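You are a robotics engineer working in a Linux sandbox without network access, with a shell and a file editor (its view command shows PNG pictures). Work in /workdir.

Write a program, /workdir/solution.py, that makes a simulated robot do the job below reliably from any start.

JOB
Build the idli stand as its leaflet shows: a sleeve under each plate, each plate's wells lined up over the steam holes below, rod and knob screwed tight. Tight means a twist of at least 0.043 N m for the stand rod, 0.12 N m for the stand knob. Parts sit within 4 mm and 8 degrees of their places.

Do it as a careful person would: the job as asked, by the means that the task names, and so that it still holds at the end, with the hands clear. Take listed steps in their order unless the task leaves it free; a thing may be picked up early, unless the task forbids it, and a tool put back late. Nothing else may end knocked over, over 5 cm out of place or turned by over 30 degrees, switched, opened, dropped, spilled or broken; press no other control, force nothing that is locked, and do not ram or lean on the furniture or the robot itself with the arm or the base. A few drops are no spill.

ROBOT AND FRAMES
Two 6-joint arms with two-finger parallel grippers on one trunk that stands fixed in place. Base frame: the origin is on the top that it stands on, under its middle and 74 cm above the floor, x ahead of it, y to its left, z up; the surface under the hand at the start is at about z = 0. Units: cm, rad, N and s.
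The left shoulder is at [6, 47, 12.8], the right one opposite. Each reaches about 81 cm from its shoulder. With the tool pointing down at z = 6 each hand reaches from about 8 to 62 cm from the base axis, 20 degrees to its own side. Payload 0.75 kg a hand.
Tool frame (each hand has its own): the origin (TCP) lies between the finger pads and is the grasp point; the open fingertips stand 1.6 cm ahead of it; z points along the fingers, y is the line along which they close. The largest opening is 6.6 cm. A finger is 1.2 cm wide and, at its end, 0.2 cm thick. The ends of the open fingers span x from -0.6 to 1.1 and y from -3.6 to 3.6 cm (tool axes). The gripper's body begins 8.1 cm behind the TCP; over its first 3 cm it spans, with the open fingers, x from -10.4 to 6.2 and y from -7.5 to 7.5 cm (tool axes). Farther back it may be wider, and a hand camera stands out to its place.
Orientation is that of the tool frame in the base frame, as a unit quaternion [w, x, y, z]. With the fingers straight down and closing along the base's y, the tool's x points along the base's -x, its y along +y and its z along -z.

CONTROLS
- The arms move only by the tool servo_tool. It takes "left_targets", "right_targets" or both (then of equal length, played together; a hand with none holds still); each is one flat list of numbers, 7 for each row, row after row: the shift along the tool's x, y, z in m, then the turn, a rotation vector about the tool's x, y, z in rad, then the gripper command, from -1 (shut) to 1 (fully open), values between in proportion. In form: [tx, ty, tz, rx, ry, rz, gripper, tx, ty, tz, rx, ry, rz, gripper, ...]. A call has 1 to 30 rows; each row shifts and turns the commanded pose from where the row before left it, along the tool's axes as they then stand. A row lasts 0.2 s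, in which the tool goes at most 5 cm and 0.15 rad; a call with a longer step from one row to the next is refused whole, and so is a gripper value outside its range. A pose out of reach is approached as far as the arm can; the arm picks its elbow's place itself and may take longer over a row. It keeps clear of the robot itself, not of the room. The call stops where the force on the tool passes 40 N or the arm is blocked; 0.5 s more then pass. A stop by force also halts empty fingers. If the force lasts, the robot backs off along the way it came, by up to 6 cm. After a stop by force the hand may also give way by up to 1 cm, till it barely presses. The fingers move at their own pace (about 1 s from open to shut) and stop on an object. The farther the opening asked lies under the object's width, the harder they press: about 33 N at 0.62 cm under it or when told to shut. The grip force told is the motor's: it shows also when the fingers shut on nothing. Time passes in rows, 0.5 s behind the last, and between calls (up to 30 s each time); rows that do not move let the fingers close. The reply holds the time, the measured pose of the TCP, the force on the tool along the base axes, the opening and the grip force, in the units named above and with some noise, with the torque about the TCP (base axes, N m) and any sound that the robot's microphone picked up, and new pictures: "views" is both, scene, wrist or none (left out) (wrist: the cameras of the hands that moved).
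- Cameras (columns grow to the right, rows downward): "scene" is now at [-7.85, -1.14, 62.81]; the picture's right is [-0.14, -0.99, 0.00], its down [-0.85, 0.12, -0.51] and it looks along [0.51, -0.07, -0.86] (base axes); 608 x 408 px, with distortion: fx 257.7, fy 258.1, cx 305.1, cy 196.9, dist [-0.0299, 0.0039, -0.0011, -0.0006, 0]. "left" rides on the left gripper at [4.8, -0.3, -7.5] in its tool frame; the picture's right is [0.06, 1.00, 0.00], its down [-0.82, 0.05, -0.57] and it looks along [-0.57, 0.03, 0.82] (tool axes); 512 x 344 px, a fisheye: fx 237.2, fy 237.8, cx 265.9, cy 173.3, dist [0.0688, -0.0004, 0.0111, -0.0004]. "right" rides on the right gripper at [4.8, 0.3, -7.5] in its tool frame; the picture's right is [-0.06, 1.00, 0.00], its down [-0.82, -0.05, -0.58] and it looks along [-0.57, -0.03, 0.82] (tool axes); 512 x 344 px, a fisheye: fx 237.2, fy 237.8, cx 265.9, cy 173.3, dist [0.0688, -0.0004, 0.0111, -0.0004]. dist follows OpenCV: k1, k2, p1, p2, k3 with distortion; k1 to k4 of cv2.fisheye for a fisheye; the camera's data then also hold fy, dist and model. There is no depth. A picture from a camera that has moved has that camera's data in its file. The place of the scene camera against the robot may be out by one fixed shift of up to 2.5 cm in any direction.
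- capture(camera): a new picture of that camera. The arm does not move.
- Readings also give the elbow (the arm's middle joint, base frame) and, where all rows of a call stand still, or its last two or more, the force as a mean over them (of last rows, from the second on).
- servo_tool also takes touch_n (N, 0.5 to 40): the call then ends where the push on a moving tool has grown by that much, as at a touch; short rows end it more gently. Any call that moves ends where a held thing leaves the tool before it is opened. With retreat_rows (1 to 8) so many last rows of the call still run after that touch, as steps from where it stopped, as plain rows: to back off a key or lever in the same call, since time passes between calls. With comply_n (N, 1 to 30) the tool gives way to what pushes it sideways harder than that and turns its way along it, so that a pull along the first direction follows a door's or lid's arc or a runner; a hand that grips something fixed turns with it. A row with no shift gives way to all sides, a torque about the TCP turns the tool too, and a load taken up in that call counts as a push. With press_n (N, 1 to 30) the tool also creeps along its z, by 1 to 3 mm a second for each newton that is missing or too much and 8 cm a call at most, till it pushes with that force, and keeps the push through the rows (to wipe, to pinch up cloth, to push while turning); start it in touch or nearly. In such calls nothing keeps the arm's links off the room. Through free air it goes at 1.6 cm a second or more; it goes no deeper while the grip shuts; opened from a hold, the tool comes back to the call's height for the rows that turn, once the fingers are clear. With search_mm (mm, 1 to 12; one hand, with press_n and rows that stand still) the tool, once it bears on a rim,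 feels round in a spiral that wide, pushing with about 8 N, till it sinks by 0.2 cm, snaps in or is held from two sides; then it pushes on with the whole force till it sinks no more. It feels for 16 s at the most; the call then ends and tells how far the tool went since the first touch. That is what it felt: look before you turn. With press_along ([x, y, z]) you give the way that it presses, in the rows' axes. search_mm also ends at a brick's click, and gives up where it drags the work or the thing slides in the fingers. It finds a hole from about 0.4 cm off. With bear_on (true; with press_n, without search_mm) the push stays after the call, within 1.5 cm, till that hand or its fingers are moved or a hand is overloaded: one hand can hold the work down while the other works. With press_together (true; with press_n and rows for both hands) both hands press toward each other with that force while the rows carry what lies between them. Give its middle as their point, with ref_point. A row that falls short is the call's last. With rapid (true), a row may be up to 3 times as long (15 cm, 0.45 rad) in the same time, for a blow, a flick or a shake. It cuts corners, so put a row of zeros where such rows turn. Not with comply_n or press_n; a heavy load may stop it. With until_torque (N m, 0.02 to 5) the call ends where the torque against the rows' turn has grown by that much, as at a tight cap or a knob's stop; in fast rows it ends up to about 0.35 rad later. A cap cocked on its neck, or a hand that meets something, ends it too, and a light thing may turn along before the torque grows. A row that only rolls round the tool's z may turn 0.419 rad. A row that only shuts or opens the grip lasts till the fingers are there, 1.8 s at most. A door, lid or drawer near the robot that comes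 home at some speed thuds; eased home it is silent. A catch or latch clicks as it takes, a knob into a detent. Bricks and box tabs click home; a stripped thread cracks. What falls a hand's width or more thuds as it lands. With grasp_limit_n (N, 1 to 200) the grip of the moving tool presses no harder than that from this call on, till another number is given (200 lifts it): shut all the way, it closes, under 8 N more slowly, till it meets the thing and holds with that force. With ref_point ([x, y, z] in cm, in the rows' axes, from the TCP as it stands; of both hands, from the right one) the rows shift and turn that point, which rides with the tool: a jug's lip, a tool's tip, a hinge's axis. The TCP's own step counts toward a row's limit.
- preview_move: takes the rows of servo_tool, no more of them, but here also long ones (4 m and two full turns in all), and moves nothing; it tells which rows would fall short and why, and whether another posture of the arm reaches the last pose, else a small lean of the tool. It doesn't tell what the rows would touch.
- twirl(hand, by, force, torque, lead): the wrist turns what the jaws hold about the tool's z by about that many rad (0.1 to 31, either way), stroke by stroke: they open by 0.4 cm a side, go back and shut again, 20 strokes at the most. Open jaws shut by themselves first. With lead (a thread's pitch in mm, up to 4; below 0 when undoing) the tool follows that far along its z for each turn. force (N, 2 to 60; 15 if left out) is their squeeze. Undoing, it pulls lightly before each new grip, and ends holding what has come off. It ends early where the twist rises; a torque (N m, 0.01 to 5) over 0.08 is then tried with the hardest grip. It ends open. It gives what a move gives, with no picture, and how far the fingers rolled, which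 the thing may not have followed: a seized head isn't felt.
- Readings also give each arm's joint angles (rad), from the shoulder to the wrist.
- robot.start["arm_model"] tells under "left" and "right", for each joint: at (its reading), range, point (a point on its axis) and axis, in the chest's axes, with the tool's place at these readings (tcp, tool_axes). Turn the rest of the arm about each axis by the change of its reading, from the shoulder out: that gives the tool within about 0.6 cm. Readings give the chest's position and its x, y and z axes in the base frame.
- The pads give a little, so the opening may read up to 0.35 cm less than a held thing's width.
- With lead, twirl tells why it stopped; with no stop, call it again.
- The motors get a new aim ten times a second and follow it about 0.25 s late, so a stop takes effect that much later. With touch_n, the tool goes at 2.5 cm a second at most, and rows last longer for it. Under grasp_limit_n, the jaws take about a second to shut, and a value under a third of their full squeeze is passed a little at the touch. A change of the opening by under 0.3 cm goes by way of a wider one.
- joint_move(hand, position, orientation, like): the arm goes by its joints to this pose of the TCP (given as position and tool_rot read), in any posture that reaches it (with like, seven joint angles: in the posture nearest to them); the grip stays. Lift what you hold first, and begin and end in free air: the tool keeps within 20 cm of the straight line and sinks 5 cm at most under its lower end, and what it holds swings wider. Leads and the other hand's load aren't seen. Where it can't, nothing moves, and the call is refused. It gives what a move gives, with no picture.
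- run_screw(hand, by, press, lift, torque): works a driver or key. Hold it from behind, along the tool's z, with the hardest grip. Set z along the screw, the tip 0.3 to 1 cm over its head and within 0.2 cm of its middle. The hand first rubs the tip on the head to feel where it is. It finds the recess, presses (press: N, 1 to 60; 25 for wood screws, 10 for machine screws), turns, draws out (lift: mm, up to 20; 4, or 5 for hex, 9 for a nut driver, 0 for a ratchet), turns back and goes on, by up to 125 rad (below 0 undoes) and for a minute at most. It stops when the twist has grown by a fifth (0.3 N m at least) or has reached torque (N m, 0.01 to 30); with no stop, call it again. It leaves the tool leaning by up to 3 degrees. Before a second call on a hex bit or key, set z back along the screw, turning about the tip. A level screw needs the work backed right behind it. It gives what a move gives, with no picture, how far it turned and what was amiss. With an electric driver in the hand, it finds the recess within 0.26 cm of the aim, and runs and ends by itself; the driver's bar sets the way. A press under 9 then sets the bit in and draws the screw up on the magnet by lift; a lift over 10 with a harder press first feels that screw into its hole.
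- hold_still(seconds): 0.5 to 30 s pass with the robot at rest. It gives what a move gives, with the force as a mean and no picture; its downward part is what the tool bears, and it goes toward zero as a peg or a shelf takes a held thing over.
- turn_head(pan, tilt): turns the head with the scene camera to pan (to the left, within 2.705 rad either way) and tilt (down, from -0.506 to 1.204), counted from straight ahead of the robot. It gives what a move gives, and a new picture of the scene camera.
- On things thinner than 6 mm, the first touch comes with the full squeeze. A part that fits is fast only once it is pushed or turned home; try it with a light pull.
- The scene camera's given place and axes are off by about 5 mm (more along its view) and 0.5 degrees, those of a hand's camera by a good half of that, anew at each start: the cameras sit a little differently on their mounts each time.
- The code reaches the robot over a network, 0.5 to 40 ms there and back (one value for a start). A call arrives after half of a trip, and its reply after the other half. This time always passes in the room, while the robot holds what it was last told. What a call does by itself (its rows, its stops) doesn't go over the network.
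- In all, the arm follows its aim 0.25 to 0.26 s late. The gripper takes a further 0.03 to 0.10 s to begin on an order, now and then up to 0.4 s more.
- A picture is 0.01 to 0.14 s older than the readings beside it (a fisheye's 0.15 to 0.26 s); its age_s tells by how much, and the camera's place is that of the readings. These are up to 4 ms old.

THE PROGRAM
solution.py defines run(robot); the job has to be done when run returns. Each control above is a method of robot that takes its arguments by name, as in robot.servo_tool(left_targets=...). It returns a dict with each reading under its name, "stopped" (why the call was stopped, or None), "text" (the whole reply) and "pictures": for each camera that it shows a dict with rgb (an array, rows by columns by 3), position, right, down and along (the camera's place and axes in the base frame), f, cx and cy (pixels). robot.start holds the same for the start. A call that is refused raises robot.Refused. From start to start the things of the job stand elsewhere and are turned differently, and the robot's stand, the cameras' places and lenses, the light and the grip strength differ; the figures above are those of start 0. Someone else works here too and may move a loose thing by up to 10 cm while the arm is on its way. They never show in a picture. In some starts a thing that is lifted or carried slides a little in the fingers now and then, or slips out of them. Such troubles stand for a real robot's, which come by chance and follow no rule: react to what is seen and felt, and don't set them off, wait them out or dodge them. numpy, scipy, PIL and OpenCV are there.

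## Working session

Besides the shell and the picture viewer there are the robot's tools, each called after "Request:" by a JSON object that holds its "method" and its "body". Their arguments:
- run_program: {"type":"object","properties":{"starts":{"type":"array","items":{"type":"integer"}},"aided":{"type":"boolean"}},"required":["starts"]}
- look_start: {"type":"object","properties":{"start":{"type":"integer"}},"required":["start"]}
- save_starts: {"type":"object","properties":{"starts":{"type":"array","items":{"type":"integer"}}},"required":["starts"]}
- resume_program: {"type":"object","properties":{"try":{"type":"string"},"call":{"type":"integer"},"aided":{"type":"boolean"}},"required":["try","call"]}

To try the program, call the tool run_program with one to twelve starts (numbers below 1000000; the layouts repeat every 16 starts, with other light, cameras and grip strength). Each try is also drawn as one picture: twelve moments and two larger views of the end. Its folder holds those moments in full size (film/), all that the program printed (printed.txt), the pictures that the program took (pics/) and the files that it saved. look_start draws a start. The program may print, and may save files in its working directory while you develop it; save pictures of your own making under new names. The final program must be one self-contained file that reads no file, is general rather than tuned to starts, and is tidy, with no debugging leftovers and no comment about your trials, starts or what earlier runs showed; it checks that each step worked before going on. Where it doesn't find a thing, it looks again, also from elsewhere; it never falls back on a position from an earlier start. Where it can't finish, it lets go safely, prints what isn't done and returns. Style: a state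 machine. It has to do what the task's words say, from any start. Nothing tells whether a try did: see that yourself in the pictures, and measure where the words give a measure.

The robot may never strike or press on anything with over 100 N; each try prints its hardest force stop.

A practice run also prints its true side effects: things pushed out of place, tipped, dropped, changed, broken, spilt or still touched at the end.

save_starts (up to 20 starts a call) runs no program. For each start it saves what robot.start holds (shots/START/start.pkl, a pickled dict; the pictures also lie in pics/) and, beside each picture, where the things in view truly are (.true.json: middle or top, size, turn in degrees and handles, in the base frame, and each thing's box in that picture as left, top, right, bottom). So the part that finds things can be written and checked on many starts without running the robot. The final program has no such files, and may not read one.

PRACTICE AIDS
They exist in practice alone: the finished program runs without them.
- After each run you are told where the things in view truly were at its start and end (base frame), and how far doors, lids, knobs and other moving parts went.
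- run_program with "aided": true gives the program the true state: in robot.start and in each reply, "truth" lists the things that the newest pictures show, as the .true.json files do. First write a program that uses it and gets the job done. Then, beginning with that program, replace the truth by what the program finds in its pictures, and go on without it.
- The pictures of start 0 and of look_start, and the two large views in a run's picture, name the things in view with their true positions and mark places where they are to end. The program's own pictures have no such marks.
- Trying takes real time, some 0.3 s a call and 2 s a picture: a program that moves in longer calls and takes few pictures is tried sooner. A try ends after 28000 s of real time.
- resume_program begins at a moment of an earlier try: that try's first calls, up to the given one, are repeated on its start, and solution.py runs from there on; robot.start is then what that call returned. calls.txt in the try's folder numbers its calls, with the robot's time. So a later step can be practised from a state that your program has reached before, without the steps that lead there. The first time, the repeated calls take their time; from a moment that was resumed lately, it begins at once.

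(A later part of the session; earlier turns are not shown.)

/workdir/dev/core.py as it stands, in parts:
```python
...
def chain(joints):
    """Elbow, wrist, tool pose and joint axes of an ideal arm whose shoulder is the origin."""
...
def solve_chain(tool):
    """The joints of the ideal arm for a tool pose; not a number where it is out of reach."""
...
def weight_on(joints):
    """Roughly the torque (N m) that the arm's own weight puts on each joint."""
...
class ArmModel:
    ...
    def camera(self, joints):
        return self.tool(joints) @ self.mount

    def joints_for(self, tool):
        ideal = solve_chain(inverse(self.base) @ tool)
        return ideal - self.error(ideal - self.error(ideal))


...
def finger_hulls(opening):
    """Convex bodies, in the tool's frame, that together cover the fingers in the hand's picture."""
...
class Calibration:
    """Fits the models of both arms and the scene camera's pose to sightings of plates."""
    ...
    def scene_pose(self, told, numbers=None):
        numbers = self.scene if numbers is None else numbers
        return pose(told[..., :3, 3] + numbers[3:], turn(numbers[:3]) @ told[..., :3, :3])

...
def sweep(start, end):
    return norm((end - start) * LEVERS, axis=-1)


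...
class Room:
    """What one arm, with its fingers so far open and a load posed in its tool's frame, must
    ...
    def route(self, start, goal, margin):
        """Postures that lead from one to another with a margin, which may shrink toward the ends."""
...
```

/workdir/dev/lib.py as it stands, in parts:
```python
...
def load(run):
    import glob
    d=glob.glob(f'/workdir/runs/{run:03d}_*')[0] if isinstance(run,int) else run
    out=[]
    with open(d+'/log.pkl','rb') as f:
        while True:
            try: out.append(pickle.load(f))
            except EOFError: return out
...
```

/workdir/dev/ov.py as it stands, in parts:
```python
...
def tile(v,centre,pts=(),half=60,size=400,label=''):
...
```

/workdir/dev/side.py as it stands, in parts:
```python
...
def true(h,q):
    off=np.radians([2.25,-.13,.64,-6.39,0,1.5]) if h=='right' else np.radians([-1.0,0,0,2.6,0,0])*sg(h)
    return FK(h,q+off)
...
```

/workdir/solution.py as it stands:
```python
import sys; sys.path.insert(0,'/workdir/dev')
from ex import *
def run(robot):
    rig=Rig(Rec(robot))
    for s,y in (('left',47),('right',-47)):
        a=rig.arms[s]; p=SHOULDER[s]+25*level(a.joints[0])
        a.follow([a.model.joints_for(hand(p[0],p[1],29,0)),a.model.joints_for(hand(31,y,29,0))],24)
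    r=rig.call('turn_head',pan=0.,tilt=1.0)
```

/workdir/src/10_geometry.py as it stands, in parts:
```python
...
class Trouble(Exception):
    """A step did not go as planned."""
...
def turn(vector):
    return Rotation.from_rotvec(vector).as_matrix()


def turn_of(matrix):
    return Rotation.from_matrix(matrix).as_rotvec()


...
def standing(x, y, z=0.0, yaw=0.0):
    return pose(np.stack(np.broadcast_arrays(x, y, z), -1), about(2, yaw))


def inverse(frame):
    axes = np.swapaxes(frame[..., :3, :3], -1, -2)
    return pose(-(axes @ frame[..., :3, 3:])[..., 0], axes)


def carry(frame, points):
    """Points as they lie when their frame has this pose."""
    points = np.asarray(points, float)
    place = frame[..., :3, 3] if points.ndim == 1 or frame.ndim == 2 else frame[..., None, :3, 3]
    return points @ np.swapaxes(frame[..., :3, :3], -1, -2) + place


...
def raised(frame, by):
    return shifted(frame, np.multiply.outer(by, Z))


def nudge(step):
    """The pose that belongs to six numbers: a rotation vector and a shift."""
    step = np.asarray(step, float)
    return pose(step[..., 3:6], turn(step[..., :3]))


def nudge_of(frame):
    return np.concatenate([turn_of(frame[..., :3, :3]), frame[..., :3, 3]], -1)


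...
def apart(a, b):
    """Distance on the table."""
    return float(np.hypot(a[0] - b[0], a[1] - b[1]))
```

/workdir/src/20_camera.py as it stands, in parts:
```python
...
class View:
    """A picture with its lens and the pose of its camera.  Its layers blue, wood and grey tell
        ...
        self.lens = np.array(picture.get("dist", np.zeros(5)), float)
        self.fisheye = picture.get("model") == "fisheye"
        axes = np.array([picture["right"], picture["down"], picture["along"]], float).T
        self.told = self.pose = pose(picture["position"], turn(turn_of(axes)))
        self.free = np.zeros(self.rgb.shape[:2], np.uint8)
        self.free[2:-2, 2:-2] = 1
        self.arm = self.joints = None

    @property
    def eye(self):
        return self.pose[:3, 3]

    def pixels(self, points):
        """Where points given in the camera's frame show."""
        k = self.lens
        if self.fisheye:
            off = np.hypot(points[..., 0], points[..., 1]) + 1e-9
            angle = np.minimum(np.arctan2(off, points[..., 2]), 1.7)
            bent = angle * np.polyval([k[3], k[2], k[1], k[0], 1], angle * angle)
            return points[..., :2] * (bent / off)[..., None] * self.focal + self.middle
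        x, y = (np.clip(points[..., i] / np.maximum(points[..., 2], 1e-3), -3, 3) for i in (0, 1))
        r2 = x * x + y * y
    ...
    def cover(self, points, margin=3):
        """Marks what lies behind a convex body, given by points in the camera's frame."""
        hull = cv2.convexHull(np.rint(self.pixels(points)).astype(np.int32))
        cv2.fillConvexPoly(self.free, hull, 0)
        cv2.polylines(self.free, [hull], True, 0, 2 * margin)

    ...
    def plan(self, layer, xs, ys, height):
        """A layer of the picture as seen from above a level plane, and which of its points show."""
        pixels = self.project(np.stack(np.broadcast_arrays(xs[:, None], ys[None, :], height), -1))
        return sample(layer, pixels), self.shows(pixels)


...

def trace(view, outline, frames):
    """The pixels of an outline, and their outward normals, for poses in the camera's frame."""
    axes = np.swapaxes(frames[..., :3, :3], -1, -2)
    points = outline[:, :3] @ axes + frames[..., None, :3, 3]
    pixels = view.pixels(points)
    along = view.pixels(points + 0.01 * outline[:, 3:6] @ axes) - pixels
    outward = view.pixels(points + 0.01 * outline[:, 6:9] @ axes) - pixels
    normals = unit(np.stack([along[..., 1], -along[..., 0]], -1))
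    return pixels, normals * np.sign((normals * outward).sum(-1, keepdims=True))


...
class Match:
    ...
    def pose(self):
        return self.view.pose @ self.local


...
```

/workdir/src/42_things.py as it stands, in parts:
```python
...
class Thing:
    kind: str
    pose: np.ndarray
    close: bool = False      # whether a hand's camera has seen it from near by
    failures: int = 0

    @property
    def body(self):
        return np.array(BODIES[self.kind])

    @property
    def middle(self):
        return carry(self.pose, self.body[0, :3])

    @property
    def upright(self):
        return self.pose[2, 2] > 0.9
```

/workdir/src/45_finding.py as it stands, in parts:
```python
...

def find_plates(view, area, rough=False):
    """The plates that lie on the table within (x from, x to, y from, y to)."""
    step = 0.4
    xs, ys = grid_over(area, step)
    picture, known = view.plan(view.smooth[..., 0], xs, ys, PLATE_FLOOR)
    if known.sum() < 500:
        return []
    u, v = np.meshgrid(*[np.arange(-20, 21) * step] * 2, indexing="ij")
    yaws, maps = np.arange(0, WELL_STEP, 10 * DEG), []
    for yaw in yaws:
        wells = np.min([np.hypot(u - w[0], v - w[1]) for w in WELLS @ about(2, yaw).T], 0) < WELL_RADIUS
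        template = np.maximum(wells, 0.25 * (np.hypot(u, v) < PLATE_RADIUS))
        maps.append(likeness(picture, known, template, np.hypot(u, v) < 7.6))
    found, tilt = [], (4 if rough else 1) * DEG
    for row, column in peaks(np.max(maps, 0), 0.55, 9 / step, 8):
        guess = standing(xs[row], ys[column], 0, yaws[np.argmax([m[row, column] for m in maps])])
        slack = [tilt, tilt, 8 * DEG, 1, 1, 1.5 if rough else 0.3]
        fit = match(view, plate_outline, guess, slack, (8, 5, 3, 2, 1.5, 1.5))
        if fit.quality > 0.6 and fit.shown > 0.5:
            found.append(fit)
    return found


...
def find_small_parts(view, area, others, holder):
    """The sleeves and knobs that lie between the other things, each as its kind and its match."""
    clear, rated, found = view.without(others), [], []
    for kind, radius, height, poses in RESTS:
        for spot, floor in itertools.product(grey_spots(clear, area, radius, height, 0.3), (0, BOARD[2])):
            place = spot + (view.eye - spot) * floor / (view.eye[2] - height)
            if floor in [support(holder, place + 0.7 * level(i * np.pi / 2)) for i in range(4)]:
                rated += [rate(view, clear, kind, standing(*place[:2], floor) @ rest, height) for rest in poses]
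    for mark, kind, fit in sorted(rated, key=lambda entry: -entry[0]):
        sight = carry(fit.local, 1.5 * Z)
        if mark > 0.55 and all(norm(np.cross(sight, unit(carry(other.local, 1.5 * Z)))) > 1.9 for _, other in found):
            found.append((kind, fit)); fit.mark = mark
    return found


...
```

```bash
cd /workdir && cat dev/lib.py dev/ex.py dev/ov.py dev/surv.py dev/build.py; cat runs/007_start0/solution.py
```

```text
import numpy as np, pickle, cv2
from scipy.spatial.transform import Rotation as Rot
np.set_printoptions(precision=3,suppress=True,linewidth=170)
def qR(q): return Rot.from_quat([q[1],q[2],q[3],q[0]]).as_matrix()
def Rq(R):
    q=Rot.from_matrix(R).as_quat(); return [float(v) for v in (q[3],q[0],q[1],q[2])]
DOWN=np.diag([-1.,1,-1])
def Rv(v): return Rot.from_rotvec(np.asarray(v,float)).as_matrix()
def Lg(R): return Rot.from_matrix(R).as_rotvec()
def Rz(a): return Rv([0,0,a])
def Ry(a): return Rv([0,a,0])
def Rx(a): return Rv([a,0,0])
def rows(p0,R0,p1,R1,g,v=4.,w=0.14):
    rv=Lg(R0.T@R1)
    n=int(max(1,np.ceil(np.linalg.norm(p1-p0)/v),np.ceil(np.linalg.norm(rv)/w)))
    out=[];R=R0
    for i in range(n):
        out.append([float(x) for x in list(R.T@(p1-p0)/n/100)+list(rv/n)+[g]])
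        R=R@Rv(rv/n)
    return out
class Rec:
    def __init__(s,robot):
        s.robot=robot; s.start=robot.start; s.Refused=robot.Refused; s.f=open('log.pkl','wb'); s.n=0
        pickle.dump(('start',{},robot.start,None),s.f); s.note=None; s.last=robot.start
    def __getattr__(s,name):
        fn=getattr(s.robot,name)
        def call(**kw):
            r=fn(**kw); s.n+=1
            pickle.dump((name,kw,r,s.note),s.f); s.f.flush()
            if 'left_position' in r: s.last=r
            if r.get('truth'): s.lastt=r['truth']
            return r
        return call
def load(run):
    import glob
    d=glob.glob(f'/workdir/runs/{run:03d}_*')[0] if isinstance(run,int) else run
    out=[]
    with open(d+'/log.pkl','rb') as f:
        while True:
            try: out.append(pickle.load(f))
            except EOFError: return out
class Arm:
    def __init__(s,rob,h):
        s.rob=rob;s.h=h;s.g=1.; s.sync()
    def sync(s): s.p,s.R=s.read()
    def read(s): return np.array(s.rob.last[s.h+'_position']),qR(s.rob.last[s.h+'_tool_rot'])
    def go(s,p=None,R=None,g=None,v=4.,w=0.14,hold=0,show=True,**kw):
        p=s.p if p is None else np.array(p,float); R=s.R if R is None else R
        if g is not None: s.g=g
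        rs=rows(s.p,s.R,p,R,s.g,v,w)+[[0,0,0,0,0,0,s.g]]*hold
        s.p,s.R=p,R
        s.rob.note=(s.h,p,R)
        while rs:
            k=dict(kw)
            if len(rs)>30: k.pop('views',None)
            r=s.rob.servo_tool(**{s.h+'_targets':sum(rs[:30],[])},**k); rs=rs[30:]
            if r['stopped']: break
        pm,Rm=s.read()
        if show: print(s.rob.n,s.h[0],'aim',p.round(2),'err',(pm-p).round(2),'ang',np.degrees(Lg(Rm@R.T)).round(1),'F',r[s.h+'_contact_force'],'w',r[s.h+'_grip_width'],r[s.h+'_grip_force'],r['stopped'] or '')
        return r
class Cam:
    def __init__(s,p):
        s.rgb=p.get('rgb'); s.p=np.array(p['position'],float)
        R=np.array([p['right'],p['down'],p['along']],float).T
        u,_,vt=np.linalg.svd(R); s.R=u@vt
        s.f=np.array([p['f'],p['fy']]); s.c=np.array([p['cx'],p['cy']]); s.k=np.array(p['dist'],float); s.fish=p['model']=='fisheye'
    def pix(s,X):
        X=np.asarray(X,float); k=s.k
        if s.fish:
            r=np.hypot(X[...,0],X[...,1])+1e-12; t=np.arctan2(r,X[...,2]); t2=t*t
            d=t*(1+t2*(k[0]+t2*(k[1]+t2*(k[2]+t2*k[3]))))
            return X[...,:2]*(d/r)[...,None]*s.f+s.c
        x=X[...,0]/X[...,2];y=X[...,1]/X[...,2];r2=x*x+y*y; a=1+r2*(k[0]+r2*(k[1]+r2*k[4]))
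        return np.stack([x*a+2*k[2]*x*y+k[3]*(r2+2*x*x),y*a+k[2]*(r2+2*y*y)+2*k[3]*x*y],-1)*s.f+s.c
    def proj(s,X): return s.pix((np.asarray(X,float)-s.p)@s.R)
    def ray(s,uv):
        uv=np.asarray(uv,float); m=(uv-s.c)/s.f; k=s.k
        if s.fish:
            d=np.hypot(m[...,0],m[...,1])+1e-12; t=d.copy()
            for _ in range(12):
                t2=t*t; t=d/(1+t2*(k[0]+t2*(k[1]+t2*(k[2]+t2*k[3]))))
            return np.concatenate([m*(np.sin(t)/d)[...,None],np.cos(t)[...,None]],-1)
        x=m.copy()
        for _ in range(8):
            x=x+m-(s.pix(np.concatenate([x,np.ones_like(x[...,:1])],-1))-s.c)/s.f
        v=np.concatenate([x,np.ones_like(x[...,:1])],-1); return v/np.linalg.norm(v,axis=-1,keepdims=True)
    def onz(s,uv,z):
        d=s.ray(uv)@s.R.T; return s.p+d*((z-s.p[2])/d[...,2])[...,None]
import sys,os,pickle; sys.path.insert(0,'/workdir/dev')
from lib import Rec
from core import *
np.set_printoptions(precision=2,suppress=True,linewidth=170)
def hand(x,y,z,az,tilt=0.0,roll=0.0):
    return pose((x,y,z),about(2,az*DEG)@about(1,-tilt*DEG)@DOWN@about(2,roll*DEG))
def truth(rig,name): return [t for t in rig.reading['truth'] if t['name']==name]
def fing(rig,arm,v):
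    v2=View({**v.raw}) if False else None
def measure_fingers(rig,side):
    v=View(rig.robot.start['pictures'][side]); v.pose=CAMERA_MOUNT[side]; o=finger_outline(6.59)
    G=pose(np.array(list(itertools.product(np.arange(-.8,.81,.16),repeat=3))))
    rig.calibration.add_fingers(side,match(v,lambda e:o,G[scores(v,o,G,2).argmax()],[.005]*3+[.5]*3,(5,3,2,1.5)))
def save(rig,name): pickle.dump((rig.calibration,{s:(a.aim,a.grip,a.bias) for s,a in rig.arms.items()}),open('/workdir/dev/state_'+name+'.pkl','wb'))
def restore(robot,name):
    rig=Rig(Rec(robot)); rig.calibration,A=pickle.load(open('/workdir/dev/state_'+name+'.pkl','rb'))
    for s,a in rig.arms.items():
        a.aim,a.grip=A[s][:2]
        if len(A[s])>2: a.bias=A[s][2]
    return rig
def jgo(arm,T,speed=20,**k): 
    q=arm.model.joints_for(T); assert np.isfinite(q).all(),T[:3,3]
    return arm.follow([q],speed,**k)
def lgo(arm,T,speed=8,**k): return arm.follow(arm.straight(T),speed,**k)
def rep(arm,T,tag=''):
    r=arm.rig.reading; t=arm.tool
    print(arm.rig.robot.n,tag,'miss',t[:3,3]-T[:3,3],turn_of(t[:3,:3]@T[:3,:3].T)/DEG,'F',arm.read('contact_force'),'w',arm.opening,arm.read('grip_force'),r['stopped'] or '')
def gauge(rig,T):
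    pl=[np.array(t['centre'][:2]) for t in T if t['name']=='idli plate']; M=np.array(rig.calibration.marks)[:,:2]
    A=np.array([min(pl,key=lambda p:apart(p,m)) for m in M])
    x=least_squares(lambda x:(A@about(2,x[2])[:2,:2].T+x[:2]-M).ravel(),np.zeros(3)).x
    return standing(x[0],x[1],0,x[2])
import json
def t0(s): 
    T=json.load(open(f'/workdir/shots/{s}/pics/000_scene.true.json')); return T if isinstance(T,list) else T['things']
def show(rig,*names):
    for t in rig.robot.lastt:
        if any(n in t['name'] for n in names): print('   T',t['name'],t['centre'],t['yaw'],t['tilt'],t['foot_top_z'])
def held(T,grip,tip=(0.44,0,0.5)):
    "tool pose with orientation of T that has the pad point at T's origin"
    return T@pose(-np.array(tip))

def extra(rig):
    ls=[l for l in rig.reading['text'].split('\n') if not l.startswith(('left_','right_','chest','head','time_s','left joints','right joints','stops so'))]
    return ' | '.join(ls)

def rimgrip(centre,r,ztip,az,tilt,side):
    "tool pose pinching a wall; lowest fingertip corner at ztip; side=+1: grip point lies left of the centre seen along az"
    T=hand(0,0,0,az,tilt); p=np.array([centre[0],centre[1],ztip])+side*r*level((az+90)*DEG)
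    c=T[:3,:3]@[1.0,0,1.6]; m=T[:3,:3]@[0.6,0,1.3]
    return shifted(T,p-np.array([m[0],m[1],c[2]]))
def roll(arm,angle,dz=0,rate=.41,**k):
    n=int(abs(angle)/rate)+1
    rows=[0,0,dz/n/100,0,0,angle/n,arm.grip]*n
    r=arm.rig.call('servo_tool',**{arm.side+'_targets':rows},**k)
    arm.aim=arm.aim@pose((0,0,dz),about(2,angle))
    if r['stopped']: arm.forget_aim()
    return r
def tr(rig,n,near=None):
    c=[t for t in rig.robot.lastt if n in t['name']]
    if not c: return None
    return c[0] if near is None else min(c,key=lambda t:norm(np.array(t['centre'])-near))
def tell(rig,n,near=None):
    t=tr(rig,n,near); print('   T',n,*([t['centre'],t['yaw'],t['tilt'],t['foot_top_z']] if t else []))
import sys,pickle,json; sys.path.insert(0,'/workdir/dev')
from lib import load,qR
from ex import *
def toldq(r,h): return solve_chain(pose(r[h+'_position']-SHOULDER[h],qR(r[h+'_tool_rot'])))
def views(run,cal,cover=True):
    "all hand views of a run: (call, view, truth, reading)"
    L=load('/workdir/runs/'+run); last=L[0][2]; out=[]
    for i,(nm,kw,r,_) in enumerate(L):
        if 'left_position' in r: last=r
        for h,p in r.get('pictures',{}).items():
            if h=='scene' or i==0: continue
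            v=View(p); v.arm=h; v.joints=toldq(last,h); m=cal.models[h]; v.pose=m.camera(v.joints); v.tool=m.tool(v.joints); v.opening=last[h+'_grip_width']
            if cover:
                for hull in finger_hulls(v.opening): v.cover(carry(inverse(m.mount),hull))
            out.append((i,v,r.get('truth'),last))
    return out
def calof(name): return pickle.load(open('/workdir/dev/state_'+name+'.pkl','rb'))[0]
class Fake: pass
def gaugeof(cal,T): f=Fake(); f.calibration=cal; return gauge(f,T)
def tile(v,centre,pts=(),half=60,size=400,label=''):
    "zoomed crop round a 3-D point with projected points, turned upright"
    c=v.project(np.array(centre,float)); s=size/(2*half); sg=-1 if v.fisheye else 1
    M=np.array([[sg*s,0,size/2-sg*s*c[0]],[0,sg*s,size/2-sg*s*c[1]]])
    im=cv2.warpAffine(v.rgb.astype(np.uint8)[...,::-1].copy(),M,(size,size),flags=cv2.INTER_CUBIC)
    for k,P in enumerate(pts):
        if len(P)==0: continue
        P=np.asarray(P); px=v.project(P) if P.shape[1]==3 else P
        for p in px@M[:,:2].T+M[:,2]:
            if np.isfinite(p).all(): cv2.circle(im,(int(p[0]*8),int(p[1]*8)),8,[(0,0,255),(0,255,0),(0,255,255),(255,0,255),(255,255,0)][k%5],-1,cv2.LINE_AA,3)
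    cv2.putText(im,str(label),(4,14),0,.45,(0,255,255),1); return im
def sheet(ims,cols,f='/workdir/pics/m.png'):
    ims=list(ims)
    while len(ims)%cols: ims.append(ims[0]*0)
    cv2.imwrite(f,np.vstack([np.hstack(ims[i:i+cols]) for i in range(0,len(ims),cols)]))
def ring(c,r,n=24): return circle(np.array(c,float),r,n,0)[:,:3]
def opts(m,shape):
    o=shape(inverse(m.local)[:3,3]); f,n,w,sh=find_edges(m.view,o,m.local,1.5); px=m.view.pixels(carry(m.local,o[:,:3]))
    ok=(w>.5)&(abs(((px-f)*n).sum(1))<.8)
    return [px[~ok&sh],px[ok]]
import sys,pickle,json,glob; sys.path.insert(0,'/workdir/dev')
from lib import load
from ex import *
def survey(s,fix=True):
    L=load(f'/workdir/runs/{25 if s<12 else 26:03d}_start{s}'); r=L[-1][2]; v=View(r['pictures']['scene']); T=t0(s)
    for t in r['truth']:
        if not any(norm(np.subtract(t['centre'],u['centre']))<.5 for u in T): T.append(t)
    if not fix: return r,v,T
    P=find_plates(v,(-5,70,-75,65),True); pl=[t for t in T if t['name']=='idli plate']
    pr=[(p,min(pl,key=lambda t:apart(t['centre'],p.pose[:3,3]))) for p in P]
    f=lambda x:np.concatenate([(lambda c:v.pixels(carry(inverse(c),[*t['centre'][:2],1.5]))-v.pixels(carry(p.local,[0,0,1.5])))(pose(v.told[:3,3]+x[3:],turn(x[:3])@v.told[:3,:3])) for p,t in pr]+[x/([.02]*3+[3]*3)])
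    x=least_squares(f,np.zeros(6)).x; v.pose=pose(v.told[:3,3]+x[3:],turn(x[:3])@v.told[:3,:3]); v.np=len(P); v.x=x; return r,v,T
if __name__=='__main__':
    ims=[]
    for s in range(16):
        r,v,T=survey(s); print(s,v.np,len(T),v.x[:3]/DEG,v.x[3:],v.told[:3,3])
        im=v.rgb[20:330,40:570].astype(np.uint8)[...,::-1].copy(); cv2.putText(im,str(s),(4,14),0,.5,(0,255,255),1); ims.append(im)
    cv2.imwrite('/workdir/pics/m.png',np.vstack([np.hstack(ims[i:i+4]) for i in range(0,16,4)]))
import glob,sys
src=''.join(open(f).read() for f in sorted(glob.glob('/workdir/src/*.py')))
open('/workdir/dev/core.py','w').write(src.rstrip()+'\n')
if len(sys.argv)>1: open('/workdir/solution.py','w').write(src.rstrip()+'\n')
import sys; sys.path.insert(0,'/workdir/dev')
from ex import *
def run(robot):
    rig=Rig(Rec(robot)); cal=rig.calibration; L,R=rig.arms['left'],rig.arms['right']
    for s in SHOULDER: measure_fingers(rig,s)
    print(rig.call('preview_move',left_targets=[0,0,-0.01,0,0,0,1])['text'])
    for a,y in ((L,47),(R,-47)):
        T=hand(30,y,28,0); jgo(a,T); rep(a,T)
    p=R.told; 
    r=rig.call('joint_move',hand='right',position=[31.,-47.,28.],orientation=[0,0,1.,0],like=R.read('joint angles')); print(r['text'][:200]); print(R.read('position'),R.read('tool_rot'))
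    R.aim=shifted(hand(31,-47,28,0),-SHOULDER['right'])
    r=rig.call('turn_head',pan=0.,tilt=1.0); v=View(r['pictures']['scene'])
    P=find_plates(v,(-5,70,-75,65),True)
    for p in P: cal.add_plate(p,5)
    print(np.array(cal.marks))
    for a,sg in ((L,1),(R,-1)):
        mine=sorted([m for m in cal.marks if m[1]*sg>0],key=lambda m:-abs(m[1]))[:3]
        for k,m in enumerate(mine):
            az0=heading(m[:2]-SHOULDER[a.side][:2])/DEG
            for daz,tilt,z in (((-50,50,-30)[k],(10,0,25)[k],12),((40,-40,60)[k],(25,20,5)[k],17)):
                T=hand(0,0,z,az0+daz,tilt); c=T@CAMERA_MOUNT[a.side]; d=c[:3,:3]@unit(np.array([0,-.25,1.])); hit=c[:3,3]+d*(1.5-c[2,3])/d[2]
                T=shifted(T,[m[0]-hit[0],m[1]-hit[1],0]); q=a.model.joints_for(T)
                if not within_range(q) or (T[0,3]>38 and -20<T[1,3]<30): print('skip'); continue
                jgo(a,T); a.send([a.aim]); v=a.view(); x,y=v.eye[:2]; P=find_plates(v,(x-35,x+35,y-35,y+35),True)
                for p in P: cal.add_plate(p,7)
                e=cal.solve(); print(len(P),e.max().round(1),end='; ')
        jgo(a,hand(30,47*sg,28,0))
    print(np.array(cal.marks)); save(rig,'cal0'); print('saved at',rig.robot.n)
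    for T in (hand(25,-25,22,40,30),hand(25,-25,12,40,30),hand(27,-22,12,40,30),hand(27,-22,24,40,30),hand(26.7,-22,24,40,30),hand(40,-40,10,0,0)):
        lgo(R,T); rep(R,T,'go'); n=rig.robot.n; R.settle(T); rep(R,T,'settled')
```

```bash
cd /workdir && for r in 018 019 020 021 022 023 024; do echo "== $r"; cat runs/${r}_start0/solution.py; done
```

```text
== 018
import sys; sys.path.insert(0,'/workdir/dev')
from ex import *
def run(robot):
    rig=restore(robot,'rod1'); L,R=rig.arms['left'],rig.arms['right']; G=gauge(rig,t0(0)); L.forget_aim()
    foot=carry(G,[29.8,6.6,0]); R.view(); show(rig,'rod','foot'); T=L.tool
    for d in (.3,.6,.9):
        L.slide(raised(T,-d),3,free=False); rep(L,T,d); print(extra(rig))
    R.view(); show(rig,'rod','foot')
    L.slide(raised(L.tool,.05),3,free=False)
    L.set_opening(3.5); R.view(); show(rig,'rod','foot')
    L.slide(raised(L.tool,7)); L.view(); show(rig,'rod','foot')
    T=hand(foot[0],foot[1],25,-60,0); L.slide(T); L.view()
    for z in (22,20.5): T=hand(foot[0],foot[1],z,-60,0); L.slide(T,5); rep(L,T)
    L.view(); show(rig,'rod','foot'); save(rig,'rod3'); print('saved',rig.robot.n)
    for k in range(3):
        t=rig.reading['time_s']
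        rig.call('twirl',hand='left',by=20.,force=15.,torque=0.07,lead=1.0); rep(L,T); print(rig.reading['time_s']-t,extra(rig),L.read('moment'),L.read('joint angles')); R.view(); show(rig,'rod','foot')
== 019
import sys; sys.path.insert(0,'/workdir/dev')
from ex import *
def run(robot):
    rig=restore(robot,'rod3'); L,R=rig.arms['left'],rig.arms['right']; G=gauge(rig,t0(0))
    foot=carry(G,[29.9,6.5,0])
    T=rimgrip(foot,5.57,0.5,66,35,-1)
    R.grip=2*2.0/6.6-1
    R.slide(raised(T,5)); R.view()
    for d in (2,1,0): R.slide(raised(T,d),4)
    rep(R,T); R.set_opening(0); rep(R,T); R.view(); show(rig,'rod','foot')
    L.set_opening(1.8); T=L.tool; print(L.joints)
    roll(L,-2.7-L.joints[5]); print(L.joints)
    save(rig,'rod4'); print('saved',rig.robot.n)
    for k in range(7):
        L.set_opening(0,grasp_limit_n=15); a=L.joints[5]; t=rig.reading['time_s']
        r=roll(L,5.4,0.09,until_torque=0.06); print(k,L.joints[5]-a,L.read('moment'),L.read('contact_force'),L.tool[:3,3],L.opening,r['stopped'],extra(rig)[:200])
        R.view(); show(rig,'rod','foot')
        L.set_opening(1.8); roll(L,-2.7-L.joints[5]); print('   dt',rig.reading['time_s']-t)
== 020
import sys; sys.path.insert(0,'/workdir/dev')
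from ex import *
def tr(rig,n): return [t for t in rig.robot.lastt if n in t['name']][0]
def run(robot):
    rig=restore(robot,'rod4'); L,R=rig.arms['left'],rig.arms['right']; G=gauge(rig,t0(0))
    rod=carry(G,[30.4,7.3,0])
    L.set_opening(3.0)
    T=L.tool; T=pose((rod[0],rod[1],20.3),swing(T[:3,2],-Z)@T[:3,:3])
    L.slide(raised(T,2),5); L.slide(raised(T,1),5); L.slide(T,5); rep(L,T); L.view()
    for k in range(8):
        L.set_opening(0,grasp_limit_n=15); a=L.joints[5]; t=rig.reading['time_s']
        r=roll(L,5.4,0.09,until_torque=0.06); print(k,round(L.joints[5]-a,2),L.read('moment'),L.read('contact_force'),L.tool[:3,3]-T[:3,3],L.opening,(r['stopped'] or '')[:60],extra(rig)[:100] if 'sound' in extra(rig) else '')
        L.set_opening(1.8); R.view(); f,d=tr(rig,'foot'),tr(rig,'rod'); print('     ',f['centre'],f['yaw'],f['tilt'],d['centre'],d['yaw'],d['foot_top_z'])
        roll(L,-2.7-L.joints[5])
== 021
import sys; sys.path.insert(0,'/workdir/dev')
from ex import *
def tr(rig,n): return [t for t in rig.robot.lastt if n in t['name']][0]
def run(robot):
    rig=restore(robot,'rod4'); L,R=rig.arms['left'],rig.arms['right']; L.forget_aim(); L.grip=-.45
    def look():
        R.view(); f,d=tr(rig,'foot'),tr(rig,'rod'); print('     ',f['centre'],f['yaw'],f['tilt'],d['centre'],d['yaw'],d['foot_top_z'])
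    for k,(ut,rate,ang) in enumerate([(.02,.1,.8),(.03,.1,.8),(.04,.1,.8),(.05,.1,.8),(.06,.1,.8),(None,.1,.6),(None,.4,.8)]):
        L.set_opening(0,grasp_limit_n=200); a=L.joints[5]; t=rig.reading['time_s']; m0=L.read('moment')[2]
        r=roll(L,ang,0,rate,**({'until_torque':ut} if ut else {})); print(ut,round(L.joints[5]-a,3),m0,L.read('moment')[2],L.read('grip_force'),round(r['time_s']-t,1),(r['stopped'] or '')[:70],extra(rig)[:100] if 'sound' in extra(rig) else '')
        L.set_opening(1.8)
        if k in(0,2,4,6): look()
    roll(L,-2.-L.joints[5])
    for tq in (.05,.1):
        t=rig.reading['time_s']; rig.call('twirl',hand='left',by=2.,force=33.,torque=tq,lead=1.0); print(rig.reading['time_s']-t,extra(rig)); look()
== 022
import sys; sys.path.insert(0,'/workdir/dev')
from ex import *
def run(robot):
    rig=restore(robot,'rod4'); L,R=rig.arms['left'],rig.arms['right']; L.forget_aim(); L.grip=1.; G=gauge(rig,t0(0))
    rod=carry(G,[30.0,7.5,0])
    L.slide(raised(L.tool,7)); R.set_opening(2); R.slide(raised(R.tool,4)); R.slide(shifted(R.tool,[0,-14,8]),15)
    jgo(L,hand(22,20,28,-70,35))
    s=carry(G,[17.9,7.9,1.9]); T=held(hand(*s,-73,35),0,(.3,0,.3)); L.grip=2*4.2/6.6-1
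    L.slide(shifted(T,[-1,4,7]),15); L.view()
    for d in (3,1.5,.6,0): L.slide(raised(T,d),6)
    rep(L,T); L.set_opening(0); rep(L,T); L.view(); tell(rig,'sleeve',s)
    L.slide(raised(T,8),15); L.slide(hand(23,16,26,-60,35),15); L.view()
    T=held(hand(rod[0],rod[1],21.7+1.9,-59,35),0,(.3,0,.3))
    for d in (4,2.7,1.6,.9): L.slide(raised(T,d),8)
    L.view(); rep(L,T); tell(rig,'sleeve',rod+[0,0,24]); tell(rig,'rod'); save(rig,'sl1'); print('saved',rig.robot.n)
    for d in (.4,-.3,-1,-2,-3.5): L.slide(raised(T,d),4,free=False); rep(L,raised(T,d),d)
    L.view(); tell(rig,'sleeve',rod+[0,0,20]); tell(rig,'rod')
    L.slide(raised(T,-12),5,free=False); rep(L,raised(T,-12)); L.view(); tell(rig,'sleeve',rod+[0,0,12]); tell(rig,'rod')
    L.set_opening(3.6); print(extra(rig)); L.slide(shifted(L.tool,-6*level(-59*DEG)),10);  L.view(); tell(rig,'sleeve',rod+[0,0,3]); tell(rig,'rod')
    L.slide(hand(20,28,22,-50,35),20)
    p=carry(G,[28.7,-20.2,0]); T=rimgrip(p,6.85,1.67,50,30,-1)
    R.slide(raised(T,6),15); R.view()
    for d in (3,1.5,.6,0): R.slide(raised(T,d),6)
    rep(R,T); R.set_opening(0); rep(R,T); R.view(); tell(rig,'plate',p)
    R.slide(raised(T,6),8); R.view(); tell(rig,'plate',p)
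    R.slide(raised(T,18),15); R.view(); tell(rig,'plate',p+[0,0,18]); save(rig,'pl1'); print('saved',rig.robot.n)
    rig.call('hold_still',seconds=10); R.view(); tell(rig,'plate',p+[0,0,18])
== 023
import sys; sys.path.insert(0,'/workdir/dev')
from ex import *
def run(robot):
    rig=restore(robot,'pl1'); L,R=rig.arms['left'],rig.arms['right']; G=gauge(rig,t0(0))
    rod=carry(G,[30.0,7.5,0]); R.set_opening(2)
    p=carry(G,[23.2,-13.7,0]); T=rimgrip(p,6.85,1.67,62,30,-1)
    R.slide(raised(T,6),15); R.view()
    for d in (3,1.5,.6,0): R.slide(raised(T,d),6)
    rep(R,T); R.set_opening(0); rep(R,T); R.view(); tell(rig,'plate',p)
    R.slide(raised(T,6),8); R.view(); tell(rig,'plate',p)
    R.slide(raised(T,17),15); R.view(); tell(rig,'plate',p+[0,0,18]); save(rig,'pl2'); print('saved',rig.robot.n)
    rig.call('hold_still',seconds=10); R.view(); tell(rig,'plate',p+[0,0,18])
== 024
import sys; sys.path.insert(0,'/workdir/dev')
from ex import *
def run(robot):
    rig=restore(robot,'pl2'); L,R=rig.arms['left'],rig.arms['right']; G=gauge(rig,t0(0))
    rod=carry(G,[30.0,7.5,0])
    v=R.view(); guess=G@standing(23.85,-13.2,16.9,(-73-30)*DEG)
    def fit(v,guess,tag):
        m=match(v,plate_outline,guess,[.1,.1,.1,1,1,1],(10,6,3,2,1.5)); P=m.pose
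        print('  fit',tag,round(m.quality,2),round(m.shown,2),carry(inverse(G),carry(P,[0,0,1.2])),P[:2,2]/DEG,round(heading(P[:,0])/DEG+30,1),'inhand',carry(inverse(R.tool),carry(P,[0,0,1.52])))
        return inverse(R.tool)@P
    H=fit(v,guess,''); tell(rig,'plate',guess[:3,3]); yaw=heading((R.tool@H)[:,0])
    def goal(z,off=(0,0)): return standing(rod[0]+off[0],rod[1]+off[1],z-1.52,yaw)@inverse(H)
    R.slide(goal(21,(-5,-12)),10); R.view(); R.slide(goal(26.5,(-4,-9)),10); R.view(); R.slide(goal(26,(0,0)),10); v=R.view(); H=fit(v,R.tool@H,'over'); tell(rig,'plate',rod+[0,0,25])
    save(rig,'pl3'); print('saved',rig.robot.n)
    for off in ((.3,0),(-.2,0),(0,.14),(0,0)):
        for z in (24.5,23.3,22.5): R.slide(goal(z,off),6)
        rep(R,goal(z,off),off); v=R.view(); fit(v,R.tool@H,'above')
        for z in (21.7,21.1): R.slide(goal(z,off),4,free=False)
        rep(R,goal(z,off),off); v=R.view(); fit(v,R.tool@H,'down'); tell(rig,'plate',rod+[0,0,21]); tell(rig,'rod')
        if off!=(0,0): R.slide(goal(25.5,off),6)
    for z in (20.3,19.5,18): R.slide(goal(z),4,free=False); rep(R,goal(z),z)
    v=R.view(); fit(v,R.tool@H,'down'); tell(rig,'plate',rod+[0,0,18]); tell(rig,'rod')
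    R.slide(goal(5.6),6,free=False); rep(R,goal(5.6)); v=R.view(); fit(v,R.tool@H,'down'); tell(rig,'plate',rod+[0,0,5]); tell(rig,'rod')
    R.slide(goal(4.9),3,free=False); rep(R,goal(4.9)); R.set_opening(1.6); R.slide(raised(R.tool,5),6); R.view(); tell(rig,'plate',rod+[0,0,5]); tell(rig,'rod')
    save(rig,'pl4'); print('saved',rig.robot.n)
```

View /workdir/start0/pics/000_scene.png

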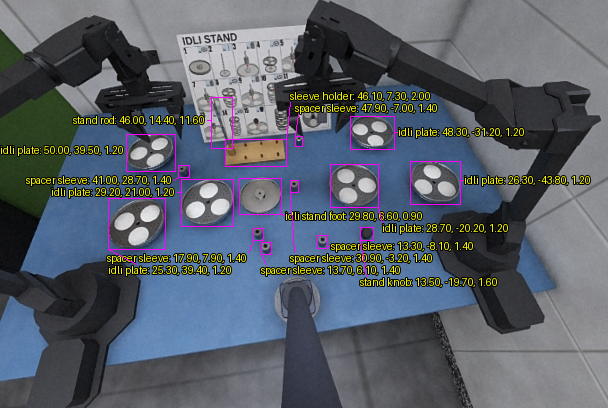

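```bash
cd /workdir
python3 - <<'E'
import re
p='/workdir/src/45_finding.py'; s=open(p).read()
s=s.replace("found.append((kind, fit)); fit.mark = mark","found.append((kind, fit))")
s=s.replace('''def find_plates(view, area, rough=False):
    """The plates that lie on the table within (x from, x to, y from, y to)."""''','''def find_plates(view, area, rough=False, height=0.0):
    """The plates that lie at a height within an area (x from, x to, y from, y to)."""''')
s=s.replace("view.plan(view.smooth[..., 0], xs, ys, PLATE_FLOOR)","view.plan(view.smooth[..., 0], xs, ys, height + PLATE_FLOOR)")
s=s.replace("standing(xs[row], ys[column], 0, yaws[","standing(xs[row], ys[column], height, yaws[")
open(p,'w').write(s)
p='/workdir/src/42_things.py'; s=open(p).read()
s=s.replace("    close: bool = False      # whether a hand's camera has seen it from near by\n","")
s=s.replace('''    @property
    def middle(self):''','''    @property
    def place(self):
        return self.pose[:3, 3]

    @property
    def middle(self):''')
open(p,'w').write(s)
p='/workdir/src/20_camera.py'; s=open(p).read()
s=s.replace('''def trace(view, outline, frames):''','''def mounted(shape, frame):
    """The same shape, given in a frame in which its own has this pose."""
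    def outline(eye):
        own = shape(carry(inverse(frame), eye))
        return np.hstack([carry(frame, own[:, :3]), own[:, 3:9] @ np.kron(np.eye(2), frame[:3, :3].T), own[:, 9:]])
    return outline


def trace(view, outline, frames):''')
open(p,'w').write(s)
E
cat > src/60_arm.py <<'E'


# --------------------------------------------------------------------------------------- arms

class Rig:
    """The robot with its latest readings."""

    def __init__(self, robot):
        self.robot, self.reading = robot, robot.start
        self.calibration = Calibration()
        self.arms = [Arm(self, side) for side in SHOULDER]

    def call(self, control, **arguments):
        try:
            reply = getattr(self.robot, control)(**arguments)
        except self.robot.Refused as refusal:
            raise Trouble(f"{control} was refused: {refusal}") from refusal
        if "left_position" in reply:
            self.reading = reply
        return reply

    def scene_view(self):
        view = View(self.call("capture", camera="scene")["pictures"]["scene"])
        view.pose = self.calibration.scene_pose(view.told)
        return view


class Arm:
    """Moves one arm.  A path is a list of joint readings that the arm is to pass."""

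    PLAY, PLAY_PER_TORQUE = np.array([3, 2, 2, 3, 4, 3]) * 1e-3, 2.2e-3

    def __init__(self, rig, side):
        self.rig, self.side = rig, side
        self.aim = self.told            # the commanded pose, seen from the shoulder
        self.bias = np.zeros(6)         # lead of the command over a joint that friction does not hold
        self.span = FULL_OPENING        # the commanded opening
        self.load = None                # what the fingers hold, posed in the tool's frame

    def read(self, name):
        return self.rig.reading[f"{self.side}_{name}"]

    @property
    def other(self):
        return next(arm for arm in self.rig.arms if arm is not self)

    @property
    def told(self):
        return pose(self.read("position") - SHOULDER[self.side],
                    Rotation.from_quat(np.roll(self.read("tool_rot"), -1)).as_matrix())

    @property
    def joints(self):
        return solve_chain(self.told)

    @property
    def model(self):
        return self.rig.calibration.models[self.side]

    @property
    def tool(self):
        return self.model.tool(self.joints)

    @property
    def opening(self):
        return self.read("grip_width")

    def run_rows(self, steps, **options):
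        """Runs nudges of the commanded pose, one to a row; tells whether the torque stopped them."""
        grip = np.full((len(steps), 1), 2 * self.span / FULL_OPENING - 1)
        rows = np.hstack([steps[:, 3:] / 100, steps[:, :3], grip])
        for first in range(0, len(rows), 30):
            targets = {f"{self.side}_targets": rows[first:first + 30].ravel().tolist()}
            reply = self.rig.call("servo_tool", **targets, **options)
            stop = reply["stopped"] or next((key for key in reply if "out of reach" in key), None)
            if stop:
                self.aim, self.bias = self.told, np.zeros(6)
                if "until_torque" in options and "torque" in stop:
                    return True
                raise Trouble(f"the {self.side} arm stopped: {stop}")
            for step in steps[first:first + 30]:
                self.aim = self.aim @ nudge(step)
        return False

    def view(self):
        """Lets the arm come to rest and takes a picture with its camera."""
        self.run_rows(np.zeros((1, 6)), views="wrist")
        view = View(self.rig.reading["pictures"][self.side])
        view.arm, view.joints = self.side, self.joints
        view.pose = self.model.camera(view.joints)
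        for hull in finger_hulls(self.opening):
            view.cover(carry(inverse(self.model.mount), hull))
        return view

    def set_opening(self, span, force=200):
        self.span = span
        self.run_rows(np.zeros((1, 6)), grasp_limit_n=force)

    def roll(self, angle, advance=0.0, rate=0.41, **options):
        """Turns the tool about its z, by so many rad a row."""
        count = int(abs(angle) / rate) + 1
        return self.run_rows(np.tile(np.r_[0, 0, angle, 0, 0, advance] / count, (count, 1)), **options)

    def follow(self, path, speed, free=True):
        """Runs along a path at so many cm a second and eases into its end.  Friction makes each
        joint trail its command, so the command leads by as much; moves in free air teach the rest."""
        path = np.vstack([self.joints, path])
        fine = np.vstack([np.linspace(a, b, 12, endpoint=False) for a, b in zip(path, path[1:])] + [path[-1]])
        tools = chain(fine)[2]
        steps = nudge_of(inverse(tools[:-1]) @ tools[1:])
        cost = np.max([norm(steps[:, 3:], axis=1) / (0.2 * speed), abs(np.diff(fine, axis=0)).max(1) / 0.2,
                       norm(steps[:, :3], axis=1) / min(0.13, 0.012 * speed)], 0)
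        spent = np.r_[0, np.cumsum(cost + 1e-9)]
        pace = np.ones(int(spent[-1] + 2.1))
        pace[-2:] = 0.65, 0.25
        marks = np.r_[0, np.cumsum(pace) / pace.sum() * spent[-1]]
        rows = np.stack([np.interp(marks, spent, column) for column in fine.T], 1)
        lead = np.sign(np.diff(rows, axis=0)) * (self.PLAY + self.PLAY_PER_TORQUE * abs(weight_on(rows[1:])))
        moving, commanded = np.ptp(rows, axis=0) > 0.0005, solve_chain(self.aim)
        aims = chain(np.where(moving | np.isnan(commanded), rows[1:] + self.bias + lead, commanded))[2]
        steps = nudge_of(inverse(np.concatenate([[self.aim], aims[:-1]])) @ aims)
        self.run_rows(np.vstack([split(step) for step in steps]))
        if free:
            self.bias = self.bias + 0.6 * np.clip(path[-1] - self.joints, -0.02, 0.02) * moving

    def slide(self, goal, speed=8.0, free=True):
        """Goes along a straight line to a true pose."""
        start = self.tool
        way = turn_of(goal[:3, :3] @ start[:3, :3].T)
        count = int(max(norm(goal[:3, 3] - start[:3, 3]) / 1.5, norm(way) / 0.1)) + 1
        share = np.linspace(0, 1, count + 1)[1:, None]
        path = self.model.joints_for(pose(start[:3, 3] + share * (goal[:3, 3] - start[:3, 3]),
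                                          turn(share * way) @ start[:3, :3]))
        if np.isnan(path).any():
            raise Trouble("a pose is out of reach")
        self.follow(path, speed, free)

    def home_in(self, goal, heights, point, tolerance):
        """Comes down over a pose in ever shorter steps, and again while a point of the tool ends
        beside its place."""
        for _ in range(4):
            for height in heights:
                self.slide(raised(goal, height), 6)
            if apart(carry(self.tool, point), carry(goal, point)) < tolerance:
                return
            heights, tolerance = heights[-3:], 1.25 * tolerance

    def travel(self, goal, things, margin=2.5):
        """Goes round the things to a true pose."""
        joints = self.model.joints_for(goal)
        if np.isnan(joints).any():
            raise Trouble("a pose is out of reach")
        if sweep(self.joints, joints) > 1:
            room = Room(self, things, max(self.span, self.opening), self.load)
            for posture in room.route(self.joints, joints, margin):
                self.follow([posture], 23)


def split(step):
    """A nudge as so many equal ones as the robot's limits for a row call for."""
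    parts = int(max(norm(step[:3]) / 0.145, norm(step[3:]) / 4.8)) + 1
    return [np.r_[step[:3], turn(-step[:3] * part / parts) @ step[3:]] / parts for part in range(parts)]
E
python3 - <<'E'
import json,numpy as np
for s in range(16):
    T=json.load(open(f'/workdir/shots/{s}/pics/000_scene.true.json')); T=T if isinstance(T,list) else T['things']
    f=[t for t in T if 'foot' in t['name']][0]['centre']; o=[(round(np.hypot(t['centre'][0]-f[0],t['centre'][1]-f[1]),1),t['name'][-5:]) for t in T if 'foot' not in t['name']]
    print(s,f[:2],[round(float(np.hypot(f[0]-6,f[1]-y)),1) for y in (47,-47)],[(float(a),b) for a,b in sorted(o)[:3]])
E
```

```text
0 [29.8, 6.6] [46.9, 58.6] [(9.9, 'leeve'), (12.0, 'leeve'), (14.4, 'plate')]
1 [23.2, -12.5] [61.9, 38.5] [(10.1, 'leeve'), (15.6, 'leeve'), (15.9, 'leeve')]
2 [28.1, -0.1] [52.0, 51.8] [(11.0, 'leeve'), (13.8, 'd rod'), (14.1, 'leeve')]
3 [12.9, -13.9] [61.3, 33.8] [(11.0, ' knob'), (16.1, 'leeve'), (16.5, 'leeve')]
4 [20.7, 4.6] [44.9, 53.7] [(10.7, 'leeve'), (11.1, 'leeve'), (12.4, ' knob')]
5 [30.6, -6.7] [59.1, 47.2] [(12.2, ' knob'), (13.8, 'leeve'), (14.3, 'older')]
6 [27.4, -7.5] [58.6, 44.9] [(12.1, 'leeve'), (13.2, 'leeve'), (14.9, ' knob')]
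7 [30.2, 0.4] [52.5, 53.2] [(13.3, 'leeve'), (13.8, 'older'), (13.9, 'd rod')]
8 [18.4, -10.5] [58.8, 38.5] [(13.0, 'leeve'), (13.2, 'leeve'), (13.7, ' knob')]
9 [26.3, -13.8] [64.1, 38.9] [(12.5, 'older'), (14.1, 'leeve'), (14.8, 'd rod')]
10 [14.3, 0.6] [47.1, 48.3] [(13.5, 'leeve'), (15.6, ' knob'), (16.5, 'leeve')]
11 [22.0, -4.8] [54.2, 45.1] [(10.1, 'leeve'), (13.5, 'leeve'), (16.9, 'older')]
12 [30.3, 3.0] [50.3, 55.6] [(12.4, 'older'), (13.8, 'd rod'), (14.4, 'leeve')]
13 [13.2, -1.3] [48.8, 46.3] [(12.8, 'leeve'), (13.2, 'leeve'), (18.0, ' knob')]
14 [18.6, -12.9] [61.2, 36.4] [(13.3, 'leeve'), (15.4, 'leeve'), (20.1, 'older')]
15 [23.5, -9.5] [59.1, 41.4] [(10.0, 'leeve'), (12.8, 'leeve'), (15.0, 'leeve')]
```

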